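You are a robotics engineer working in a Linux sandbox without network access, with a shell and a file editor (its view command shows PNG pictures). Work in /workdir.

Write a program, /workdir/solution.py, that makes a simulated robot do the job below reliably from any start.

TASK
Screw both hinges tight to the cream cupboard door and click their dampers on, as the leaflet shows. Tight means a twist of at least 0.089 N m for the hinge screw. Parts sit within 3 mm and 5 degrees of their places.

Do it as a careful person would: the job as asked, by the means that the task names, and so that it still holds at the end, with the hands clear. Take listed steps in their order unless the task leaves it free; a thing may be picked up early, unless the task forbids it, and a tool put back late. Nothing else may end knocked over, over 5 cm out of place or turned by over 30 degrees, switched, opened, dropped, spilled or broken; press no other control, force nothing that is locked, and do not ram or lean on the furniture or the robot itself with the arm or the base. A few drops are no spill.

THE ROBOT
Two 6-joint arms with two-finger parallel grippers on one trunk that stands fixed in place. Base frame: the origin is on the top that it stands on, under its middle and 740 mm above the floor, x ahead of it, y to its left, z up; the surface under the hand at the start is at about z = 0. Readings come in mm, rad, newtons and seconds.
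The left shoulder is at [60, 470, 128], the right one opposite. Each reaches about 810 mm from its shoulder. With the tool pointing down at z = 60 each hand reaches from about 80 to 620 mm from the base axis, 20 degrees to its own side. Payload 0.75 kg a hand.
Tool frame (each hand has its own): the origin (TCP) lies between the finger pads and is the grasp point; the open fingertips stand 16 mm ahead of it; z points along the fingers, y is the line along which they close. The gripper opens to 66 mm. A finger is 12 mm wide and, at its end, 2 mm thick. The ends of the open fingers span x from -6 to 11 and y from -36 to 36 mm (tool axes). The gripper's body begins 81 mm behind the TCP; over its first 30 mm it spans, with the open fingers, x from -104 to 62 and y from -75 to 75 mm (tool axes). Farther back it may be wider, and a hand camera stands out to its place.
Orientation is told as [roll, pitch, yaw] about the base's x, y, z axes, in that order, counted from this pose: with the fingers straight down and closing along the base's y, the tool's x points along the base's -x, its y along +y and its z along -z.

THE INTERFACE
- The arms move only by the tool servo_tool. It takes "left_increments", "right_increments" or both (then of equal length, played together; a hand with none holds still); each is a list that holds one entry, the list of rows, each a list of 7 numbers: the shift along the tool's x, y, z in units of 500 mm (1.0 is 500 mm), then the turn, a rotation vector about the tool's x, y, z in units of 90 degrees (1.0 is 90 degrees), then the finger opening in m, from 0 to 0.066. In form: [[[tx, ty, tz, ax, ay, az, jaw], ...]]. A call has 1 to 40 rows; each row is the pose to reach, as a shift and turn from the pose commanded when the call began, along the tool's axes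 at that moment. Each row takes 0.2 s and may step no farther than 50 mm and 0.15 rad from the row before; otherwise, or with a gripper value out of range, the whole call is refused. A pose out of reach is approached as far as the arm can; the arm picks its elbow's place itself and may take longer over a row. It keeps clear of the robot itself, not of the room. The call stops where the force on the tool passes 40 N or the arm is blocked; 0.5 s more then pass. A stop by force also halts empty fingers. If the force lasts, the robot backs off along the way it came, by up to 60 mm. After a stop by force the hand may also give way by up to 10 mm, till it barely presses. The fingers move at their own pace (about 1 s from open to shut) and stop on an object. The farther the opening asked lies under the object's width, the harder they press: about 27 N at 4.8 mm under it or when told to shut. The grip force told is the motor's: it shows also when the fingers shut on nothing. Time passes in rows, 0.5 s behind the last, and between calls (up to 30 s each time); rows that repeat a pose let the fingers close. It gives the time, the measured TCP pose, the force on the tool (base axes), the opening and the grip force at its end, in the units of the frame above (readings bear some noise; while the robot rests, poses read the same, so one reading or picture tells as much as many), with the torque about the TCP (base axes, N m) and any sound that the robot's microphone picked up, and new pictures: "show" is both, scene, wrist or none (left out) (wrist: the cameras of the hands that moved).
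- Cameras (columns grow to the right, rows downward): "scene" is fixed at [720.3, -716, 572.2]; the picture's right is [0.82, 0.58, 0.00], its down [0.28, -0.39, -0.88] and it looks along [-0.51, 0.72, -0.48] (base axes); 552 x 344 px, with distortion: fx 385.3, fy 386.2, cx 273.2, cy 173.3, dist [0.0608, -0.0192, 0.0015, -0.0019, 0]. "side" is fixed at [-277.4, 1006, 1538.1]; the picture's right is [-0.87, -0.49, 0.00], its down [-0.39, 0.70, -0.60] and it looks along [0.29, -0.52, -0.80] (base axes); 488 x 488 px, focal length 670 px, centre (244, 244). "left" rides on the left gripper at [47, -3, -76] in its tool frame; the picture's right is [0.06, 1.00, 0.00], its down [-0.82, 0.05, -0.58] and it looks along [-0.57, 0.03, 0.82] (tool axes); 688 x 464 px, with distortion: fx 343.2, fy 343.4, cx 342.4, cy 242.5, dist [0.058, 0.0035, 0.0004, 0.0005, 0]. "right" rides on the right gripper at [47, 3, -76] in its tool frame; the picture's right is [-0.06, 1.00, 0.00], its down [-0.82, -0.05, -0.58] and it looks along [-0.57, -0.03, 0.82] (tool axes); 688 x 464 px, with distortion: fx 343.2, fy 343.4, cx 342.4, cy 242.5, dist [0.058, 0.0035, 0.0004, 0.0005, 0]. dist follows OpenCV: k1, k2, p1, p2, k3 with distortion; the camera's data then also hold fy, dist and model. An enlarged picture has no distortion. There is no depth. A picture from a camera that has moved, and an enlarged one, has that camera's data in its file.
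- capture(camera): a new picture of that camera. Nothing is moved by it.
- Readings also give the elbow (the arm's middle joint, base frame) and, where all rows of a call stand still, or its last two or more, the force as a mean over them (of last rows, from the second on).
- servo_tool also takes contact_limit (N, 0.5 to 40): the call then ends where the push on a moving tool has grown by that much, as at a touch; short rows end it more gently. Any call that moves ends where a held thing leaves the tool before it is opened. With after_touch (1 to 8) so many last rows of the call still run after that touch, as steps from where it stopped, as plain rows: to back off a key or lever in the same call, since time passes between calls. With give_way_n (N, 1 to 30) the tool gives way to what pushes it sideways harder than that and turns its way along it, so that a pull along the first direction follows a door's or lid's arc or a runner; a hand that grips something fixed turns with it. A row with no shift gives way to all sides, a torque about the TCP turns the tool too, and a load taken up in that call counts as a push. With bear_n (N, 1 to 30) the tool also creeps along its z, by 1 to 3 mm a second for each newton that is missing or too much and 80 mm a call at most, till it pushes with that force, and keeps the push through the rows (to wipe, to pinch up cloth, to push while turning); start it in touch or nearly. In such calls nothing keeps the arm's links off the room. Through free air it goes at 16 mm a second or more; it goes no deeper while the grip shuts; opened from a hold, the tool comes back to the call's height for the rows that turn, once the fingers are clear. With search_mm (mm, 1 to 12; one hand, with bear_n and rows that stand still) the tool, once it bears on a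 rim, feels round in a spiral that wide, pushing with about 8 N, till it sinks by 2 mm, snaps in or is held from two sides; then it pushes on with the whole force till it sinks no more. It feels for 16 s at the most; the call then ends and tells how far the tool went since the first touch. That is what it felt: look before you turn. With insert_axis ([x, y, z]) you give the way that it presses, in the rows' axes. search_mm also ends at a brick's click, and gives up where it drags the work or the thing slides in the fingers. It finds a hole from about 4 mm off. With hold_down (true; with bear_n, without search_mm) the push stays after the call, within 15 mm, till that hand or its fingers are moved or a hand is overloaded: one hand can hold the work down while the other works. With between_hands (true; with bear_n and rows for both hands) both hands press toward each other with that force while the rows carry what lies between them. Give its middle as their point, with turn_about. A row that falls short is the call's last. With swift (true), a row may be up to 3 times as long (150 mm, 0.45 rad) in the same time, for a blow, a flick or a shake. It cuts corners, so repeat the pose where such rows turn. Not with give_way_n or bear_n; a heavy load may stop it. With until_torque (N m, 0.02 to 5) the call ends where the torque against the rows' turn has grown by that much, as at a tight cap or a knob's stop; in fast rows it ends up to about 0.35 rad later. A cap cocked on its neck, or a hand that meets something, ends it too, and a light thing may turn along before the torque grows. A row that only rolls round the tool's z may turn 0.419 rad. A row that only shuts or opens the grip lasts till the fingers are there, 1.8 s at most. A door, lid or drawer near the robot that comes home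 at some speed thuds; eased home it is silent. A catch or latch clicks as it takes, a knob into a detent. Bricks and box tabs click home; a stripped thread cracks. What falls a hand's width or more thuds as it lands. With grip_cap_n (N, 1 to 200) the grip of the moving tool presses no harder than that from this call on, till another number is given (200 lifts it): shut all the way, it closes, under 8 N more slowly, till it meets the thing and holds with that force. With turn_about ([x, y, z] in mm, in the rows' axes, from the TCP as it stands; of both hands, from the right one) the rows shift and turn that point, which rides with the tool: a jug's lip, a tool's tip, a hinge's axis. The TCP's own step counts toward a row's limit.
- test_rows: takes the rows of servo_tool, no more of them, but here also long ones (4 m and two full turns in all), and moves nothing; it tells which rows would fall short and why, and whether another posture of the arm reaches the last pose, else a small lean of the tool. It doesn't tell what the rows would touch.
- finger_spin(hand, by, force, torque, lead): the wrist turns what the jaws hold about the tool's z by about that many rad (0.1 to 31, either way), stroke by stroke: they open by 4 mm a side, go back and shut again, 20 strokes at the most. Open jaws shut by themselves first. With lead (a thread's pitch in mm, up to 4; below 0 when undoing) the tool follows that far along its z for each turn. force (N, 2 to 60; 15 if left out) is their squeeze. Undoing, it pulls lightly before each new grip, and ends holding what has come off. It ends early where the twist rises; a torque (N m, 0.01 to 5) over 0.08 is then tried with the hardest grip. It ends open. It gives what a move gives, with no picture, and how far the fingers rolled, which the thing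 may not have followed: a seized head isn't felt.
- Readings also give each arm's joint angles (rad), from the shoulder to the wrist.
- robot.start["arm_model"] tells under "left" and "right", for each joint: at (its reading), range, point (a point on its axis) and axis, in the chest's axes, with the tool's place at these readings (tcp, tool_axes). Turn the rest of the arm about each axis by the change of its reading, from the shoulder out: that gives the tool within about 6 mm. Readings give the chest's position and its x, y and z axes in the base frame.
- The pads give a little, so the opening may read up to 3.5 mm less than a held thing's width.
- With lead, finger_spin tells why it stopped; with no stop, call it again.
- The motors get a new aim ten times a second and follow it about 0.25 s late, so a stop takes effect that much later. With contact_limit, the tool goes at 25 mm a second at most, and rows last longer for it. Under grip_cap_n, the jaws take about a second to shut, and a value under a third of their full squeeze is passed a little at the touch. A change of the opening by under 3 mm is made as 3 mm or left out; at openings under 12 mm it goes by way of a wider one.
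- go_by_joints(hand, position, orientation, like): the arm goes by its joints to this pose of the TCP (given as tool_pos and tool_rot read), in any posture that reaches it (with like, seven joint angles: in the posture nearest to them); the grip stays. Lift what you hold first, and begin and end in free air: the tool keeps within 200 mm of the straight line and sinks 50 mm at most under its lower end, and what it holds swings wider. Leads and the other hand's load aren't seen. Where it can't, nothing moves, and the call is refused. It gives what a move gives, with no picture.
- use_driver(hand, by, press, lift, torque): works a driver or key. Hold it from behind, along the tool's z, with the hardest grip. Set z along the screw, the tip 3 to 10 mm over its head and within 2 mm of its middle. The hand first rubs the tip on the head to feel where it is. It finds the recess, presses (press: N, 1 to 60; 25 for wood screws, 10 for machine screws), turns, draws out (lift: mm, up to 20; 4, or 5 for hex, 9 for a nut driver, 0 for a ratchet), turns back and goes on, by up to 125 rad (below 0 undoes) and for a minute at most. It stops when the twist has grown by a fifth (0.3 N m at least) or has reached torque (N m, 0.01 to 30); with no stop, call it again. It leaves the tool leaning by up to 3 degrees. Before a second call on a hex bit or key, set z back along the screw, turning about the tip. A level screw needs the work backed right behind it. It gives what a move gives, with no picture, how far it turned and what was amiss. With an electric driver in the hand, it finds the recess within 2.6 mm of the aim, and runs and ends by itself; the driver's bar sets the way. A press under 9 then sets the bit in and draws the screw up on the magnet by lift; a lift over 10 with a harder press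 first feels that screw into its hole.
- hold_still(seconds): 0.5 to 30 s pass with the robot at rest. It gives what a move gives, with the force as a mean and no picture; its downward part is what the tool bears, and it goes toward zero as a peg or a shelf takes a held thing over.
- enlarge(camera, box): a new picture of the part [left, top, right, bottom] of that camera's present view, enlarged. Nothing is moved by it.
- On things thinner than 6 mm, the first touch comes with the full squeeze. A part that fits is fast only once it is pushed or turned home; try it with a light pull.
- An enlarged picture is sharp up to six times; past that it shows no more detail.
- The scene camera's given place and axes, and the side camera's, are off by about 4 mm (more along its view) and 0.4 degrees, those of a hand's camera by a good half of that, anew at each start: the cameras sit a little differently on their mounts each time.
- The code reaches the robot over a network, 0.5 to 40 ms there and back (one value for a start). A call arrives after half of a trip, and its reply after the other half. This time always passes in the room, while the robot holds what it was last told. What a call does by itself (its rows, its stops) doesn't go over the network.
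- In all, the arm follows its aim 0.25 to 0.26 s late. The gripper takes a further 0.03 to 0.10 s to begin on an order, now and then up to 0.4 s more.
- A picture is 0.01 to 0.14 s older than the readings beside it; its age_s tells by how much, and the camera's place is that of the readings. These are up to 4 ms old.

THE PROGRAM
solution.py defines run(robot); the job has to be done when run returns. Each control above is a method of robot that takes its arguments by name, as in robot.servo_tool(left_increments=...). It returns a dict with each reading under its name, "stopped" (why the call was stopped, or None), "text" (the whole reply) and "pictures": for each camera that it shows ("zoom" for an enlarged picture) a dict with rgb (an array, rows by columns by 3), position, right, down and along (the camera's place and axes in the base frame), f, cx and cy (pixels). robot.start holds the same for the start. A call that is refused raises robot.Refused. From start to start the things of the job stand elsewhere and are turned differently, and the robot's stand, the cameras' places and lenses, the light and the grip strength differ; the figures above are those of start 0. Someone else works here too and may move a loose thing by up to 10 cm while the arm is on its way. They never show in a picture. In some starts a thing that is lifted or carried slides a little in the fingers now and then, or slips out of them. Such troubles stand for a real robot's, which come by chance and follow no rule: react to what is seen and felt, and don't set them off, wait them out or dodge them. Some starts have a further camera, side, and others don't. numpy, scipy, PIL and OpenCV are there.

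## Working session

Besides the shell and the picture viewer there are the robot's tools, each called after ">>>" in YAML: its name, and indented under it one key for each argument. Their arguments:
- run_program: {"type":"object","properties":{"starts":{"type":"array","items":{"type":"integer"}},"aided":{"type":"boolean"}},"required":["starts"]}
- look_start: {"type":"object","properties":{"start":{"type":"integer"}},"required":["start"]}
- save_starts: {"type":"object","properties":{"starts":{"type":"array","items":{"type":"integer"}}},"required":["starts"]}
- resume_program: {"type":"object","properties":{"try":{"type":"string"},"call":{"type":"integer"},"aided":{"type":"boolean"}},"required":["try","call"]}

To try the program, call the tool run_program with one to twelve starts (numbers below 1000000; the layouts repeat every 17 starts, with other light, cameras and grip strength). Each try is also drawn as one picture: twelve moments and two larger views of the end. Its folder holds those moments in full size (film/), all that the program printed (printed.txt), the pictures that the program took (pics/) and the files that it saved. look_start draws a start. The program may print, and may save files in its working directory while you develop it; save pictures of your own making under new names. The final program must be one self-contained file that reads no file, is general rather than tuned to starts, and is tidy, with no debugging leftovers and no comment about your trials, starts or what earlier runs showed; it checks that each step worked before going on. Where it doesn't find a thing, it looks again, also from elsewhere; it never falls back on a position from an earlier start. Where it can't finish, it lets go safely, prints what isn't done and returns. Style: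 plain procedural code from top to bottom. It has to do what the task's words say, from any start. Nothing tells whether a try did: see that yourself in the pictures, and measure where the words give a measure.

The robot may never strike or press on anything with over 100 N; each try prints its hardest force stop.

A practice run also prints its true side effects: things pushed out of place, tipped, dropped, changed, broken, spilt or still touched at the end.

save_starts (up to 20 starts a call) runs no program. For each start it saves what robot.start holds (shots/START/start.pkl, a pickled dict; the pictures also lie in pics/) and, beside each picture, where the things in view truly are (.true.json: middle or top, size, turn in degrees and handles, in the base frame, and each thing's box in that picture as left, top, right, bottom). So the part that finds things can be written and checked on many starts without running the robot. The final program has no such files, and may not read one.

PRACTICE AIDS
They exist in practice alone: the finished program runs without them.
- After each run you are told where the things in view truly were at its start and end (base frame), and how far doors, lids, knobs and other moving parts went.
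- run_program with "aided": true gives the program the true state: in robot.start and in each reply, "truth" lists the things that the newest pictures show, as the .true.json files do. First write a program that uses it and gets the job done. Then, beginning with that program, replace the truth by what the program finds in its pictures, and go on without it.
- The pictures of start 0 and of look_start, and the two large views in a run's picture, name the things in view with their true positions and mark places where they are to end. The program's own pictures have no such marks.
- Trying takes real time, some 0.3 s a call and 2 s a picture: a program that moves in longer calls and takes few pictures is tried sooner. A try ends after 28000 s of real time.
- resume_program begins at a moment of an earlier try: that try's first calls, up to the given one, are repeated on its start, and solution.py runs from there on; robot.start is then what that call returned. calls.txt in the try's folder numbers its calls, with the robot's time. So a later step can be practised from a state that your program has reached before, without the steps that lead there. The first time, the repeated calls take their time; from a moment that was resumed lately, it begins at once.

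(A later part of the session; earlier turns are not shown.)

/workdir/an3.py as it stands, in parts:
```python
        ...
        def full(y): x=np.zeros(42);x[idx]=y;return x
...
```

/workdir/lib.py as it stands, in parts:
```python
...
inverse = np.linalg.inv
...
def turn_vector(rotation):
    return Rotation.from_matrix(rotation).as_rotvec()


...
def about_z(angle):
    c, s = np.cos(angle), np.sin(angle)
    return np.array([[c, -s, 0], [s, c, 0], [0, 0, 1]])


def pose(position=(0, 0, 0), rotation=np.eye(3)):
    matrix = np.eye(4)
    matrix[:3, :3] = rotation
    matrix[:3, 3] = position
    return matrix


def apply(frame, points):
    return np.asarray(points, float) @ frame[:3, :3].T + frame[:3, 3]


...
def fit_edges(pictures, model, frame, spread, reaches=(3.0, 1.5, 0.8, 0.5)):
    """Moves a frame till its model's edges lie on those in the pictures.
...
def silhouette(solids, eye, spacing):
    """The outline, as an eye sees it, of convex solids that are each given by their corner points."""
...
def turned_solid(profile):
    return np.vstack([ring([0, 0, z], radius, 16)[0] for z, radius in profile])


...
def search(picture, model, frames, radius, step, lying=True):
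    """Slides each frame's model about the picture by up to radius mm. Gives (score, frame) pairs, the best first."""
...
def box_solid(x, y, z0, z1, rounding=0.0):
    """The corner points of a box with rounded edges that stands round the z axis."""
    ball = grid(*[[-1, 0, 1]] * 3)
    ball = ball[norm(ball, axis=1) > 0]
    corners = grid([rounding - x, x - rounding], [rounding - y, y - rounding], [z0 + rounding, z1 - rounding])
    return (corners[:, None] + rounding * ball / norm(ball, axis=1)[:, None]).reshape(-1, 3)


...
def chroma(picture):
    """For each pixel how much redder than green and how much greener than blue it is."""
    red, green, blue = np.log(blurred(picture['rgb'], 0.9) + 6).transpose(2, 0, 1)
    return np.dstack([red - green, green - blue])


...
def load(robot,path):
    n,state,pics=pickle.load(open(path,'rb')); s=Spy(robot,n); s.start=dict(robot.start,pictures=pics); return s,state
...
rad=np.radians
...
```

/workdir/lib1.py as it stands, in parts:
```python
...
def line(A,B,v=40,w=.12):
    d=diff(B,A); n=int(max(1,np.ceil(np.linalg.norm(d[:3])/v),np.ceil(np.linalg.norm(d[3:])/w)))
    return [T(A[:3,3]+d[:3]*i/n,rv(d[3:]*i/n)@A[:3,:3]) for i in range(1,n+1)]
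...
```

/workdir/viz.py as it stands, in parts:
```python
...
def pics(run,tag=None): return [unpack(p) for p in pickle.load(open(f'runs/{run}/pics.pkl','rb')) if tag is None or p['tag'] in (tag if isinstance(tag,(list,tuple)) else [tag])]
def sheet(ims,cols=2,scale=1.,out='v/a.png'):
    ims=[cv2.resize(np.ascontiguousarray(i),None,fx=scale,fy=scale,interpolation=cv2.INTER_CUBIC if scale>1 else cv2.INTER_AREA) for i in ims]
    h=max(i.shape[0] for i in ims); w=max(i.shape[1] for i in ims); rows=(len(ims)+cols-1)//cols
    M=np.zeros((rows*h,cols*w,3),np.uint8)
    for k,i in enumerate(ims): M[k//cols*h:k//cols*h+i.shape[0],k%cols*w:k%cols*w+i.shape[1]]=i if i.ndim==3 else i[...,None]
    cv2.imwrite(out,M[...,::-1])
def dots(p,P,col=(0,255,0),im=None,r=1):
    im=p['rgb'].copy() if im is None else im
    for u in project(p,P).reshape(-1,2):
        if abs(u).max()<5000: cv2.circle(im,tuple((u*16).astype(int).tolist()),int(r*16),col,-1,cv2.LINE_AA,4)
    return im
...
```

>>> run_program:
  starts: [0,2]

```text
start 0: the program ran to its end; ended at 285 s after 110 calls; force stops 0; side effects: none; picture: runs/038_start0/film.png
truly, at the start (base frame, mm): cup hinge middle [133.0, 316.0, 11.0], turned -147.0 degrees; cup hinge middle [365.0, 456.0, 11.0], turned 85.0 degrees; hinge damper middle [604.0, 325.0, 9.0], turned 45.0 degrees; hinge screw middle [131.0, -233.0, 4.0], turned 65.0 degrees; hinge screw middle [177.0, -354.0, 3.0], turned -100.0 degrees; hinge damper middle [415.0, 317.0, 9.0], turned 52.0 degrees; hinge screw middle [259.0, 43.0, 3.0], turned 24.0 degrees; electric cross screwdriver middle [390.0, -229.0, 159.0], turned -57.0 degrees; way bar (green end pushed in: it drives in; red: o middle [387.0, -231.0, 108.0],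 slid to 5.0 (shut -5.0, open 5.0); cupboard door middle [430.0, 80.0, 9.0], turned -90.0 degrees; tool block middle [414.0, -264.0, 35.0], turned -58.0 degrees; cross screwdriver middle [437.0, -299.0, 101.0], turned -58.0 degrees; leaflet middle [687.0, 9.0, 133.0], turned -90.0 degrees
truly, at the end (base frame, mm): cup hinge middle [133.0, 316.0, 11.0], turned -147.0 degrees; cup hinge middle [365.0, 456.0, 11.0], turned 85.0 degrees; hinge damper middle [604.0, 325.0, 9.0], turned 45.0 degrees; hinge screw middle [131.0, -233.0, 4.0], turned 65.0 degrees; hinge screw middle [177.0, -354.0, 3.0], turned -100.0 degrees; hinge damper middle [415.0, 317.0, 9.0], turned 52.0 degrees; hinge screw middle [259.0, 43.0, 3.0], turned 24.0 degrees; hinge screw middle [125.0, -123.0, 4.0], turned 167.0 degrees; cross screwdriver middle [437.0, -299.0, 101.0], turned -58.0 degrees; electric cross screwdriver middle [390.0, -229.0, 159.0], turned -57.0 degrees; way bar (green end pushed in: it drives in; red: o middle [387.0, -231.0, 108.0], slid to 5.0 (shut -5.0, open 5.0); tool block middle [414.0, -264.0, 35.0], turned -58.0 degrees; electric cross screwdriver shaft middle [391.0, -229.0, 55.0], turned to 0.0 degrees (shut 0.0, open 360.0)
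truly, parts that move: way bar (green end pushed in: it drives in; red: o slides from -5 (shut) to 5 (open) mm: 5 at the start, 5 to 5 on the way, 5 at the end; electric cross screwdriver shaft turns from 0 (shut) to 360 (open) degrees: 0 at the start, 0 to 0 on the way, 0 at the end
door True [6, 6] 42 111.3 4.204749931
saved met call 42 t 111.3
survey 55 143.4 5.805842022
cal 15 0.833575769989195 75 198.4 8.863984027999999
survey 90 229.5 10.33821746
cal 15 0.8235662314616193 109 280.1 13.033481745
saved cal call 110 t 285.2

start 2: the program ran to its end; ended at 357 s after 120 calls; force stops 0; side effects: none; picture: runs/038_start2/film.png
truly, at the start (base frame, mm): cup hinge middle [214.0, 290.0, 15.0], turned 109.0 degrees; cup hinge middle [443.0, 388.0, 11.0], turned 108.0 degrees; hinge damper middle [408.0, 202.0, 9.0], turned -174.0 degrees; hinge screw middle [188.0, -405.0, 3.0], turned -177.0 degrees; hinge damper middle [186.0, 37.0, 9.0], turned -37.0 degrees; hinge screw middle [412.0, -506.0, 3.0], turned 8.0 degrees; electric cross screwdriver middle [421.0, -286.0, 159.0], turned -101.0 degrees; way bar (green end pushed in: it drives in; red: o middle [417.0, -285.0, 108.0], slid to 5.0 (shut -5.0, open 5.0); cross screwdriver middle [407.0, -369.0, 101.0], turned -101.0 degrees; electric cross screwdriver shaft middle [422.0, -286.0, 55.0], turned to 0.0 degrees (shut 0.0, open 360.0); tool block middle [415.0, -328.0, 35.0], turned -101.0 degrees; cupboard door middle [430.0, -20.0, 9.0], turned -90.0 degrees; leaflet middle [689.0, 12.0, 133.0], turned -89.0 degrees
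truly, at the end (base frame, mm): cup hinge middle [214.0, 290.0, 15.0], turned 109.0 degrees; cup hinge middle [443.0, 388.0, 11.0], turned 108.0 degrees; hinge damper middle [408.0, 202.0, 9.0], turned -174.0 degrees; hinge screw middle [259.0, -32.0, 3.0], turned -72.0 degrees; hinge screw middle [188.0, -405.0, 3.0], turned -177.0 degrees; hinge damper middle [186.0, 37.0, 9.0], turned -37.0 degrees; hinge screw middle [412.0, -506.0, 3.0], turned 8.0 degrees; cross screwdriver middle [407.0, -369.0, 101.0], turned -101.0 degrees; electric cross screwdriver middle [421.0, -286.0, 159.0], turned -101.0 degrees; way bar (green end pushed in: it drives in; red: o middle [417.0, -285.0, 108.0], slid to 5.0 (shut -5.0, open 5.0); tool block middle [415.0, -328.0, 35.0], turned -101.0 degrees; electric cross screwdriver shaft middle [422.0, -286.0, 55.0], turned to 0.0 degrees (shut 0.0, open 360.0)
truly, parts that move: way bar (green end pushed in: it drives in; red: o slides from -5 (shut) to 5 (open) mm: 5 at the start, 5 to 5 on the way, 5 at the end; electric cross screwdriver shaft turns from 0 (shut) to 360 (open) degrees: 0 at the start, 0 to 0 on the way, 0 at the end
door True [6, 6] 48 139.6 4.24165569
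saved met call 48 t 139.6
survey 63 184.2 5.941998977
cal 15 0.7222591177398631 89 270.5 9.869215220000001
survey 99 297.0 10.911053520000001
cal 15 0.5993343687158732 119 351.8 13.51633116
saved cal call 120 t 356.5
```

```bash
cd /workdir && cat >> viz.py <<'EOF'
def state(run,name): return pickle.load(open(f'runs/{run}/{name}.pkl','rb'))[1]
def hmap(H):
    lv=np.digitize(H,[1,13,19,23,33,46,76,121,181,236]); pal=np.array([[0,0,0],[0,0,200],[60,60,60],[0,140,255],[0,220,220],[0,220,0],[200,220,0],[255,160,0],[255,60,0],[255,0,200],[255,255,255]],np.uint8)
    return pal[lv][::-1,::-1]
EOF
python3 -c "
from viz import *
sheet([hmap(state(r,'cal')['heights']) for r in('038_start0','038_start2')],1,2.5)
sheet([p['rgb'] for p in pics('038_start0','survey')],4,.6,'v/b.png')
"
```

```text
(no output)
```

View /workdir/v/a.png

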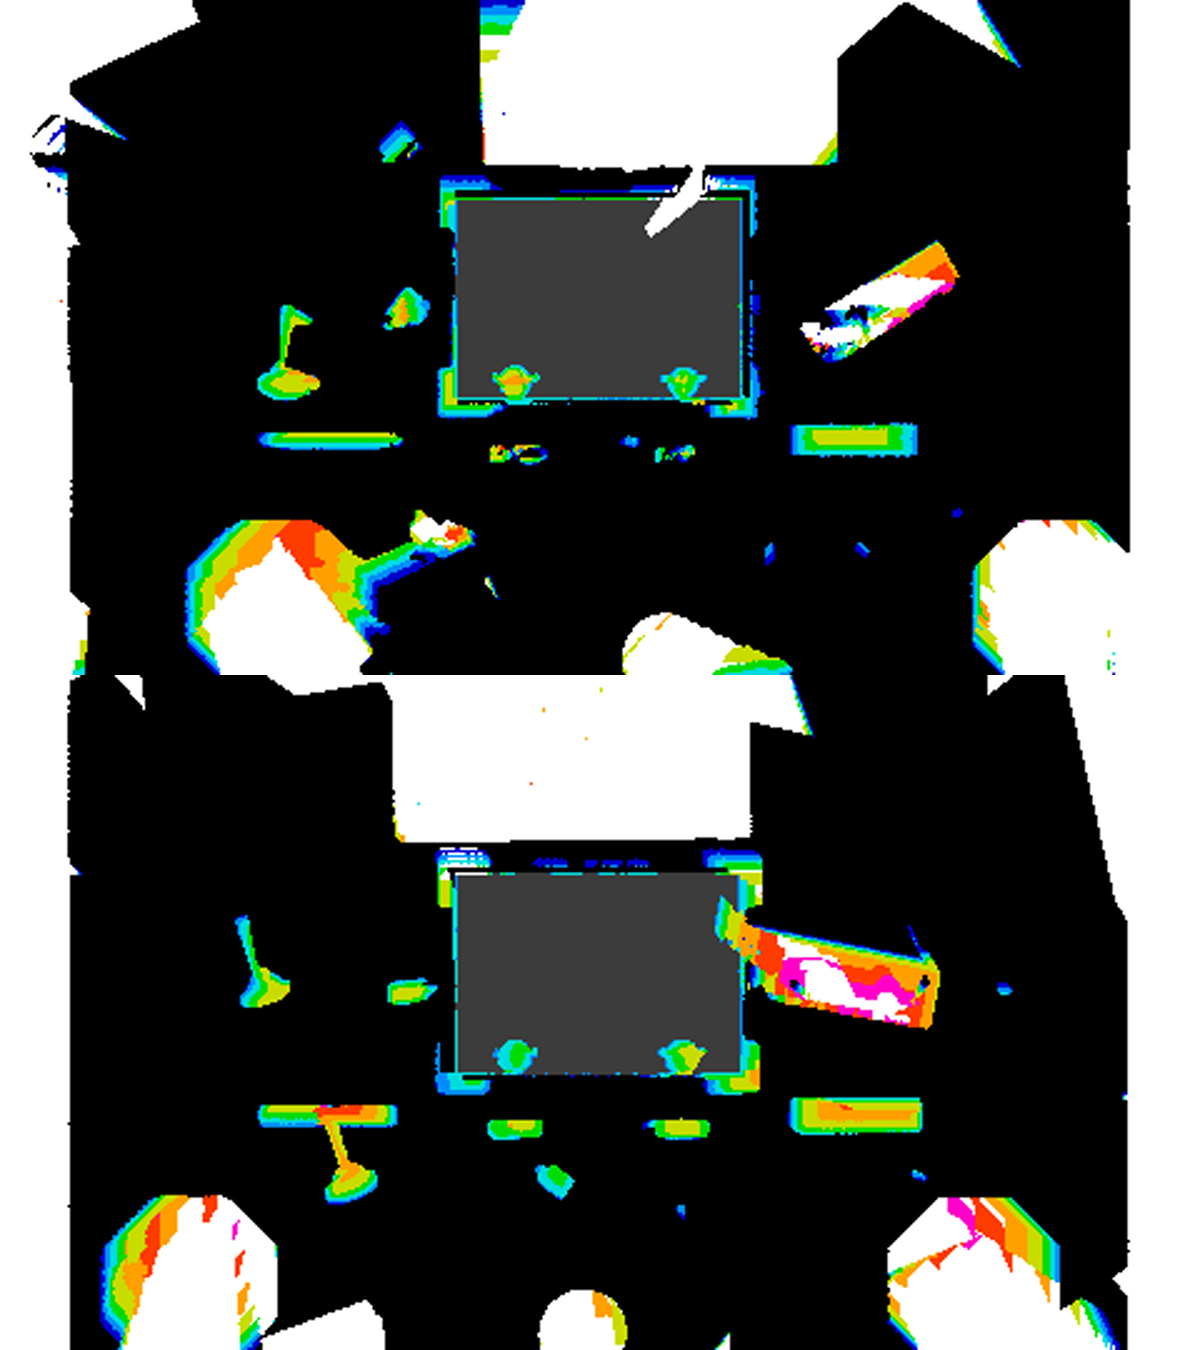

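View /workdir/v/b.png

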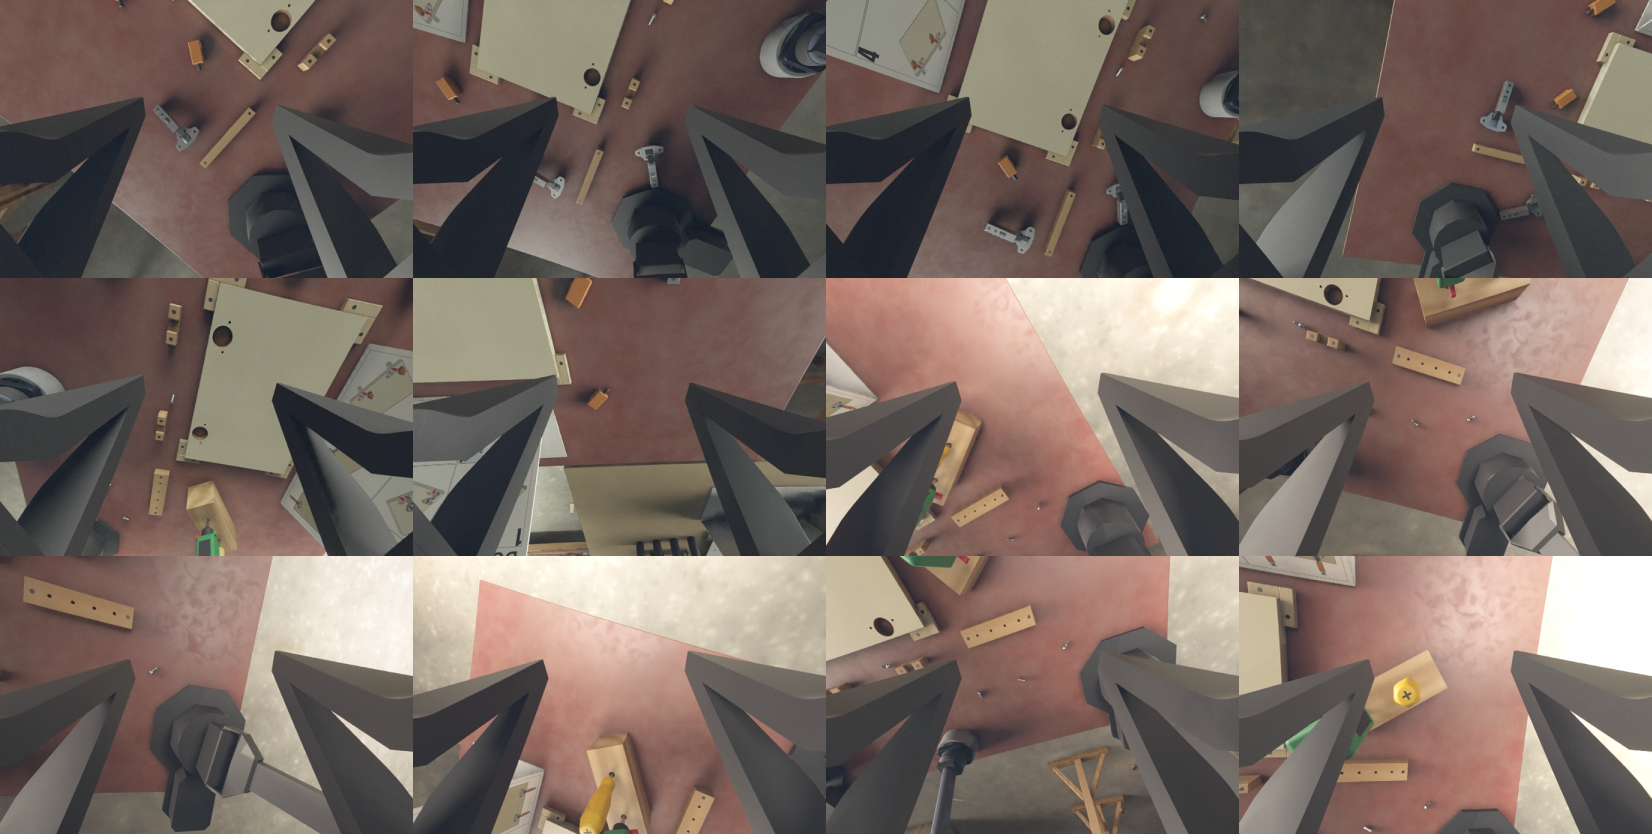

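```bash
cd /workdir && cat > t.py <<'EOF'
from viz import *
ims=[]
for run in('038_start0','038_start2'):
    P=pics(run,'survey')
    for p in P[1::3][:4]:
        c=chroma(p)-p['cream']; r,y=c[...,0],c[...,1]
        im=np.dstack([np.clip(128+r*400,0,255),np.clip(128+y*400,0,255),np.full(r.shape,128)]).astype(np.uint8)
        ims+= [p['rgb'],im]
sheet(ims,4,.7)
# scatter
H=np.zeros((400,400))
for run in('038_start0','038_start2'):
    for p in pics(run,'survey'):
        c=(chroma(p)-p['cream'])[p['free']>0]
        H+=np.histogram2d(c[:,1],c[:,0],400,[[-.4,1.2],[-.4,1.2]])[0]
im=cv2.applyColorMap((np.log1p(H)/np.log1p(H).max()*255).astype(np.uint8),cv2.COLORMAP_TURBO)[::-1].copy()
im=cv2.resize(im,None,fx=2,fy=2)
for v in np.arange(-.4,1.2,.1):
    u=int((v+.4)*500); cv2.line(im,(u,0),(u,800),(255,255,255) if abs(v)<.01 else(90,90,90)); cv2.line(im,(0,799-u),(800,799-u),(255,255,255) if abs(v)<.01 else(90,90,90))
cv2.imwrite('v/b.png',im)
EOF
python3 t.py
```

```text
(no output)
```

View /workdir/v/b.png

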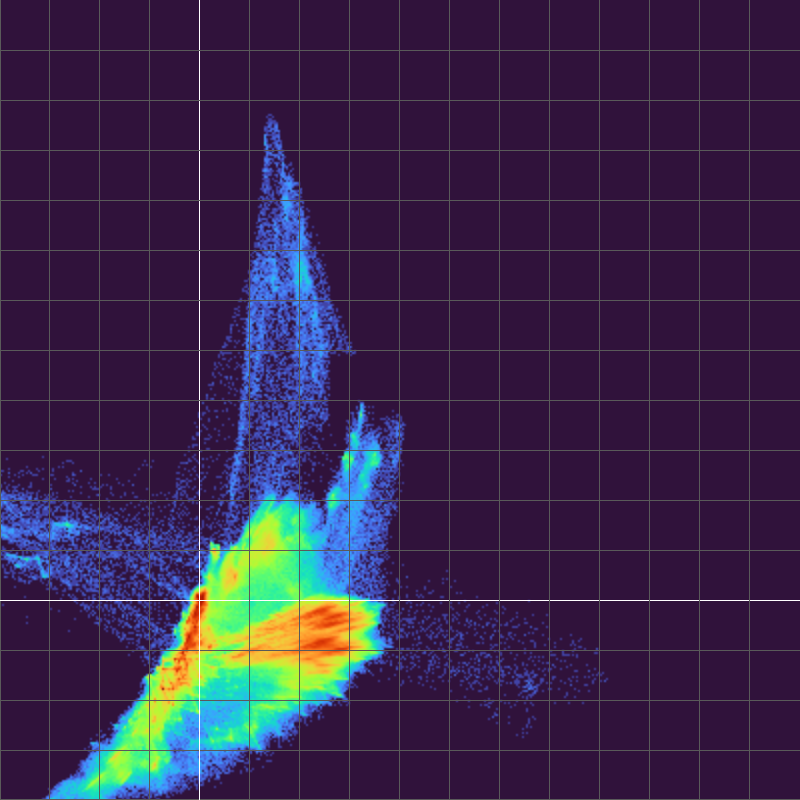

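```bash
cd /workdir && cat > t.py <<'EOF'
from viz import *
P=pics('030_start6')+pics('031_start6','a')[:1]+pics('037_start6','r')
print([(p['tag'],p['n']) for p in P])
def mk(v):
    S=[box_solid(v[0],v[0],v[1],v[2],v[3]),turned_solid([(v[5],v[4]),(v[1]+3,v[4])])]
    return lambda eye: silhouette(S,eye,2.5)
v=np.array([21,110,220,6,15,92.]); F=pose([36,-293,6],about_z(rad(-10)))
ims=[]
for p in P[:-1]:
    r=search(p,mk(v),[F],15,1.2,False)[0]; G,sh=fit_edges([p],mk(v),r[1],np.array([4,4,2,.02,.02,.05]),(4,2,1,.8)); print(p['tag'],r[0],G[:3,3],np.degrees(turn_vector(G[:3,:3])),sh)
    ims.append(dots(p,apply(G,mk(v)(apply(inverse(G),p['pose'][:3,3]))[0]),col=(255,0,255),r=1.5))
sheet(ims,3,.8)
EOF
python3 t.py
```

```text
[('top', 299), ('a', 302), ('b', 304), ('b', 305), ('c', 307), ('d', 309), ('a', 311), ('r', 453)]
top 0.8905719 [  39.14 -293.93    3.32] [ -0.34  -0.41 -10.85] 1.0
a 0.8423208 [  41.41 -291.67    5.08] [  0.18  -0.55 -10.63] 0.9741935483870968
b 0.5471433 [  32.92 -299.45   30.63] [-0.57 -1.53  1.03] 0.8306451612903226
b 0.5502735 [  42.09 -293.78    7.11] [ -0.16  -1.36 -12.15] 1.0
c 0.63827014 [  35.19 -292.19   11.1 ] [-0.46 -0.27 -4.03] 0.9900990099009901
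d 0.7970102 [  40.34 -299.48    4.08] [-0.   -0.21 -9.87] 0.9681528662420382
a 0.7133133 [  33.71 -293.02   11.75] [-0.72 -0.39 -3.9 ] 0.8148148148148148
```

View /workdir/v/a.png

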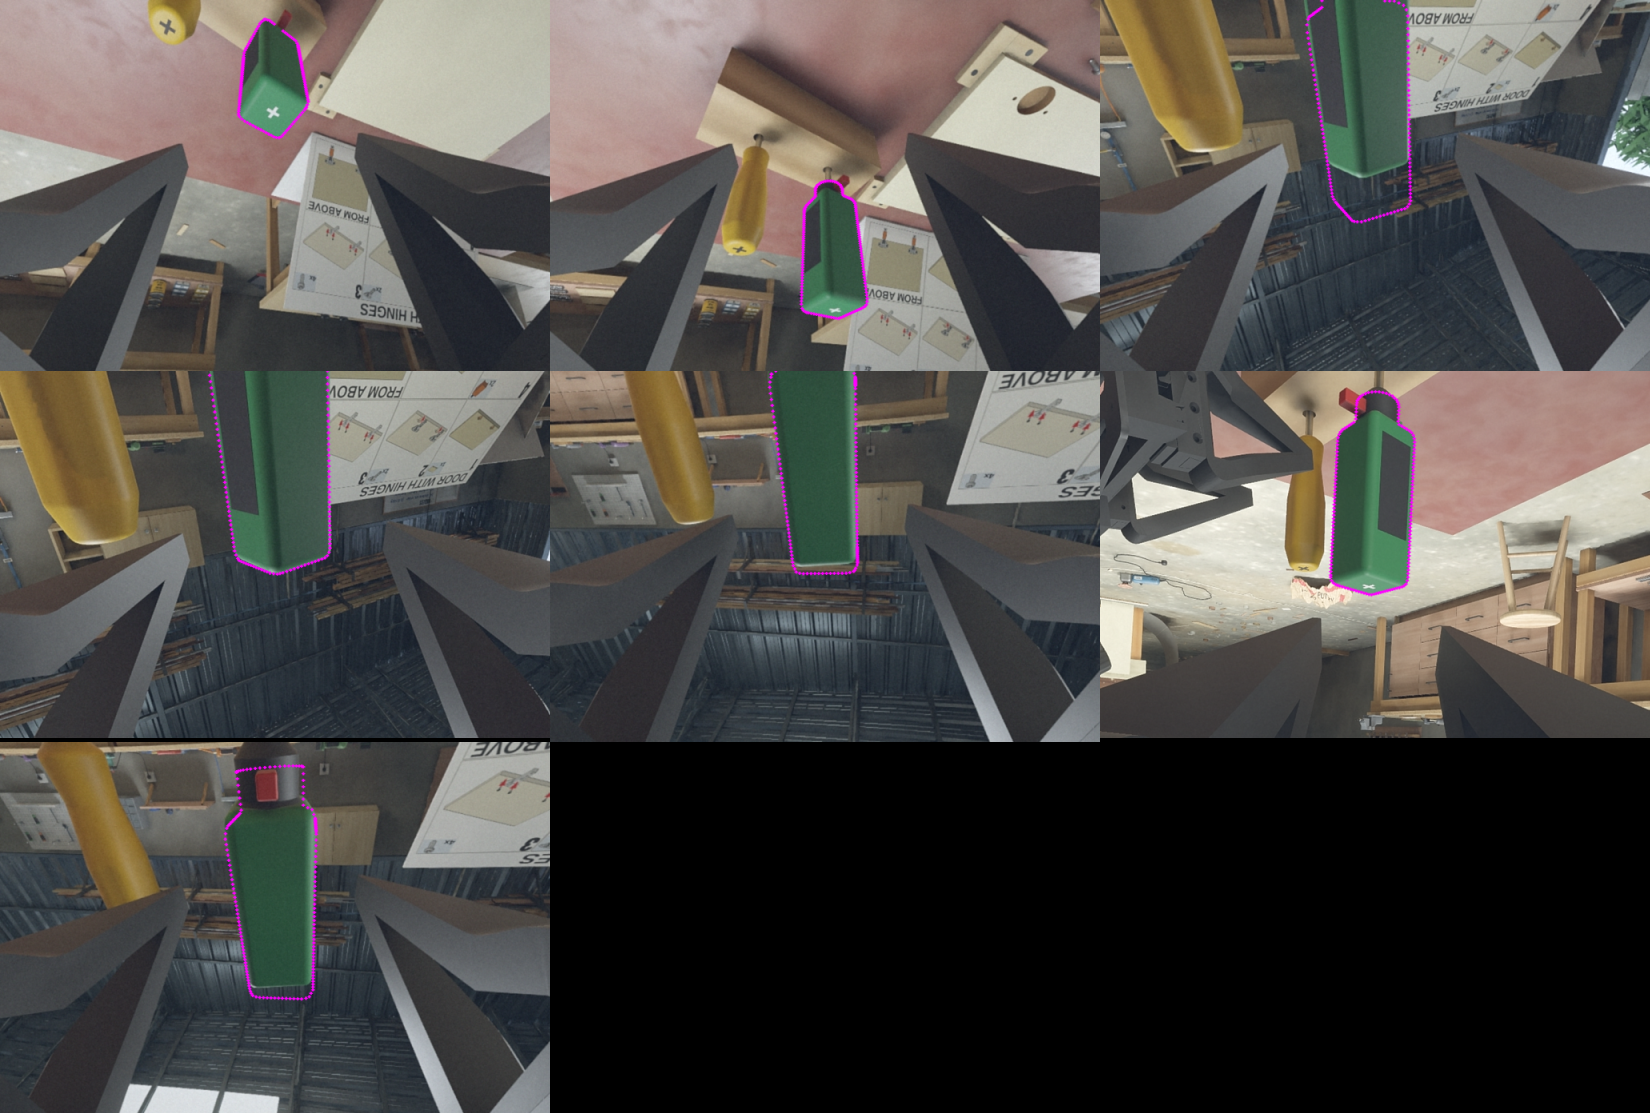

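```bash
cd /workdir && for r in 017 019 023; do echo "=== $r"; sed -n '/^def run/,$p' runs/${r}_start6/solution.py; cat runs/${r}_start6/printed.txt | cut -c1-200; done
```

```text
=== 017
def run(robot):
    robot,arms=load(robot,'/workdir/runs/011_start6/cal.pkl')
    try: main(robot,arms)
    finally: dump()
def main(robot,arms):
    for a in arms.values(): a['drag']*=0
    L,R=arms['left'],arms['right']
    H=pickle.load(open('/workdir/H2.pkl','rb'))
    grip=pose([-35,0,17],attitude(np.pi))
    G=H@grip
    print('q',joints_for(L,G))
    L['jaw']=40
    go(robot,L,shifted(G,UP*70),30); say(robot,L,'above')
    p=keep(robot,'pre',zoom(robot,L,apply(H,[-30,0,5]),65))
    H,share=fit_edges([p],hinge_model,H,np.array([2,2,1,.02,.02,.05])); print(H,share)
    G=H@grip
    slide(robot,L,G,8); say(robot,L,'down',G)
    keep(robot,'at',look(robot,L))
    set_jaw(robot,L,0); say(robot,L,'shut',G)
    keep(robot,'shut',look(robot,L))
    rise(robot,L,60); say(robot,L,'up')
    p=keep(robot,'held',look(robot,L))
    Hh,share=fit_edges([p],hinge_model,tool_now(L)@inverse(grip),np.array([3,1,3,.02,.05,.03])); g=inverse(Hh)@tool_now(L); print('held',gap(g,grip),share)
    S=pose(BORES[0]+[0,0,2])
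    go(robot,L,shifted(S@g,UP*45),20); say(robot,L,'over')
    p=keep(robot,'held',look(robot,L))
    Hh,share=fit_edges([p],hinge_model,tool_now(L)@inverse(g),np.array([3,1,3,.02,.05,.03])); g=inverse(Hh)@tool_now(L); print('held',gap(g,grip),share)
    cup=apply(inverse(g),[0,0,-14])
    n=robot.n; ok=hover(robot,L,shifted(S@g,UP*17),cup); say(robot,L,'hover %s %d'%(ok,robot.n-n),S@g,cup)
    keep(robot,'hover',look(robot,L))
    save(robot,'hov',(arms,g))
    for k in range(6):
        push(robot,L,-UP*4); say(robot,L,'push',S@g,cup)
    keep(robot,'in',look(robot,L))
    set_jaw(robot,L,30); say(robot,L,'open',S@g,cup)
    rise(robot,L,70)
    p=keep(robot,'end',zoom(robot,L,apply(S,[-30,0,5]),65))
    Hh,share=fit_edges([p],hinge_model,S,np.array([2,2,2,.03,.03,.05])); print('seated',gap(Hh,S),share)
    save(robot,'st',arms)
q [-0.27  0.44  1.66  0.03  0.86  2.64]
231 above l p [ 94.05 315.65  80.94]  F [0.3, 0.0, 2.9] w 39.5 0.1 
[[  0.97  -0.16  -0.19 127.44]
 [  0.16   0.99  -0.03 320.87]
 [  0.19  -0.     0.98  16.94]
 [  0.     0.     0.     1.  ]] 0.9646464646464646
233 down l p [ 93.01 315.3   10.42] miss [-0.33 -0.11 -0.69] [ 0.14  0.25 -0.07] F [0.7, 0.5, 4.3] w 39.5 0.0 
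236 shut l p [ 92.91 315.49  10.02] miss [-0.43  0.08 -1.09] [ 0.13  0.25 -0.08] F [2.1, -0.7, 4.0] w 16.2 32.8 
238 up l p [ 92.29 314.9   68.19]  F [1.0, 0.2, -5.9] w 16.2 32.9 
held [-0.7   0.   -0.32  0.    0.   -0.  ] 0.952755905511811
240 over l p [-136.66  100.41   64.94]  F [1.8, 0.2, 3.0] w 16.2 32.7 
held [-0.46  0.3  -0.19 -0.01  0.    0.  ] 0.9457364341085271
243 hover True 2 l p [-99.93  99.92  21.61] miss [ 0.57 -0.08 15.61] [ 0.18 -0.1  -0.1 ] F [1.4, -1.1, 2.1] w 16.2 33.2 
saved hov call 244 t 303.7
245 push l p [-100.01  100.34   16.53] miss [ 0.49  0.34 10.53] [ 0.22 -0.08 -0.04] F [1.4, 0.2, 2.5] w 16.2 33.3 
246 push l p [-100.87  100.05   13.51] miss [-0.37  0.05  7.51] [ 0.14 -0.07 -0.08] F [0.5, -0.7, 2.9] w 16.2 33.1 
247 push l p [-100.69   99.73    9.69] miss [-0.19 -0.27  3.69] [ 0.07 -0.16 -0.13] F [0.8, -1.7, 2.6] w 16.2 32.8 
248 push l p [-100.88   99.78    7.12] miss [-0.38 -0.22  1.12] [ 0.18 -0.03 -0.15] F [1.1, -0.8, 4.1] w 16.2 33.2 
249 push l p [-100.67   99.35    6.57] miss [-0.17 -0.65  0.57] [-0.   -0.14 -0.16] F [-0.8, 1.1, 12.7] w 16.2 33.0 
250 push l p [-100.43   98.85    6.44] miss [ 0.07 -1.15  0.44] [-0.12 -0.26 -0.17] F [-2.8, 2.9, 19.5] w 16.2 33.4 
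252 open l p [-100.48   99.03   -3.23] miss [ 0.02 -0.97 -9.23] [ 0.42  0.13 -0.18] F [0.3, 0.0, 3.7] w 30.0 0.0 
seated [ 0.5  -0.49  2.02  0.01 -0.01  0.  ] 0.9681528662420382
saved st call 254 t 312.4
=== 019
def run(robot):
    robot,arms=load(robot,'/workdir/runs/017_start6/st.pkl')
    try: main(robot,arms)
    finally: dump()
def main(robot,arms):
    L,R=arms['left'],arms['right']
    P=np.array([-253,-68,3.])
    view(robot,L,P); say(robot,L,'look')
    p=keep(robot,'lying',zoom(robot,L,P,18))
    r=search(p,screw_model,[screw_lying(P,y) for y in np.arange(48)*np.pi/24],14,.35)
    S,sh=fit_edges([p],screw_model,r[0][1],np.array([.2,2,2,.1,.02,.001]),(1.,.6,.4)); psi=heading(-S[:3,2]); print(r[0][0],sh,S[:3,3],np.degrees(psi))
    head=apply(S,[0,0,1.4])
    Rg=attitude(psi+np.pi,rad(35)); G=pose(head-Rg@[1,0,13.4],Rg)
    print(joints_for(L,G))
    L['jaw']=24
    if not go(robot,L,shifted(G,UP*30),30): return
    say(robot,L,'above',G)
    keep(robot,'above',zoom(robot,L,head,25))
    n=robot.n; ok=hover(robot,L,shifted(G,UP*2),(1,0,13.4),1.0); say(robot,L,'hover %s %d'%(ok,robot.n-n),G)
    for k in range(3):
        push(robot,L,-UP*2); say(robot,L,'push',G)
    keep(robot,'at',zoom(robot,L,head,18))
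    set_jaw(robot,L,0); say(robot,L,'shut',G)
    keep(robot,'shut',zoom(robot,L,head,18))
    rise(robot,L,50); say(robot,L,'up')
    S0=tool_now(L)@inverse(G)@S
    p=keep(robot,'held',zoom(robot,L,apply(S0,[0,0,-5]),18),S0=S0,tool=tool_now(L))
    save(robot,'st',(arms,inverse(G)@S))
255 look l p [-262.61  -61.87   57.04]  F [-0.3, 0.0, 4.0] w 30.0 0.1 
0.6732892 0.9438202247191011 [-248.06  -65.87    4.36] -159.74717348527136
[-1.07  0.73  1.28 -0.72  1.26 -1.2 ]
258 above l p [-246.46  -66.15   33.  ] miss [ 0.94 -0.53 31.1 ] [-0.08  0.28 -0.2 ] F [0.3, -1.6, 3.8] w 24.1 0.1 
261 hover True 2 l p [-246.7   -64.78    3.51] miss [0.7  0.85 1.61] [ 0.05 -0.06  0.12] F [1.2, -0.6, 3.8] w 24.1 0.2 
262 push l p [-246.72  -65.06    2.32] miss [0.68 0.56 0.42] [ 0.05 -0.06  0.11] F [0.4, -0.6, 4.6] w 23.9 0.0 
263 push l p [-246.57  -65.27    2.32] miss [0.83 0.36 0.42] [-0.07  0.03  0.01] F [1.2, 0.9, 5.7] w 24.1 0.6 
264 push l p [-246.53  -65.42    2.32] miss [0.87 0.2  0.42] [-0.18  0.05  0.18] F [-0.7, 3.6, 8.3] w 24.6 1.8 
267 shut l p [-246.41  -65.51    2.32] miss [0.98 0.12 0.42] [-0.17  0.3   0.18] F [0.5, 4.0, 9.4] w 8.0 32.7 
269 up l p [-246.03  -66.56   51.66]  F [0.3, -0.3, -6.2] w 8.0 32.9 
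saved st call 270 t 338.8
=== 023
def run(robot):
    robot,(arms,h,G)=load(robot,'/workdir/runs/020_start6/hov.pkl')
    try: main(robot,arms,h,G)
    finally: dump()
def main(robot,arms,h,G):
    L,R=arms['left'],arms['right']
    P=PILOTS[1]; tip=apply(h,[0,0,-15])
    def both(tag):
        keep(robot,tag,zoom(robot,L,P+[0,0,10],18),tool=tool_now(L),h=h); keep(robot,tag,zoom(robot,R,P+[0,0,10],18),tool=tool_now(L),h=h)
    end=hov(robot,L,shifted(G,[0,-.5,5.5]),tip)
    for k in range(4):
        stroke(robot,L,end,(-3,-6,-9)); say(robot,L,'plunge',G,tip)
        z=apply(tool_now(L),tip)[2]
        if z<16.9: break
        end=shifted(end,[0,.4,0])
    both('in'); save(robot,'in',(arms,h,G))
    set_jaw(robot,L,22); say(robot,L,'open',G,tip); both('open')
    rise(robot,L,25); both('released')
    save(robot,'stand',(arms,h,G))
   stroke [-0.75  1.82 -0.88]
   stroke [ 0.49 -1.21  1.23]
   stroke [ 0.05 -0.05 -0.13]
284 plunge l p [-93.97  73.81  18.52] miss [ 0.53 -2.19  0.52] [-0.42 -0.58 -0.1 ] F [-1.0, 4.1, 7.9] w 8.0 33.2 
285 plunge l p [-94.27  75.71  15.99] miss [ 0.23 -0.29 -2.01] [-0.02 -0.12  0.03] F [0.7, 1.1, 5.8] w 8.0 32.8 
saved in call 287 t 371.3
288 open l p [-94.37  76.26  13.17] miss [ 0.13  0.26 -4.83] [ 0.32 -0.    0.15] F [0.1, 2.8, 2.2] w 21.8 0.0 
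saved stand call 293 t 374.0
```

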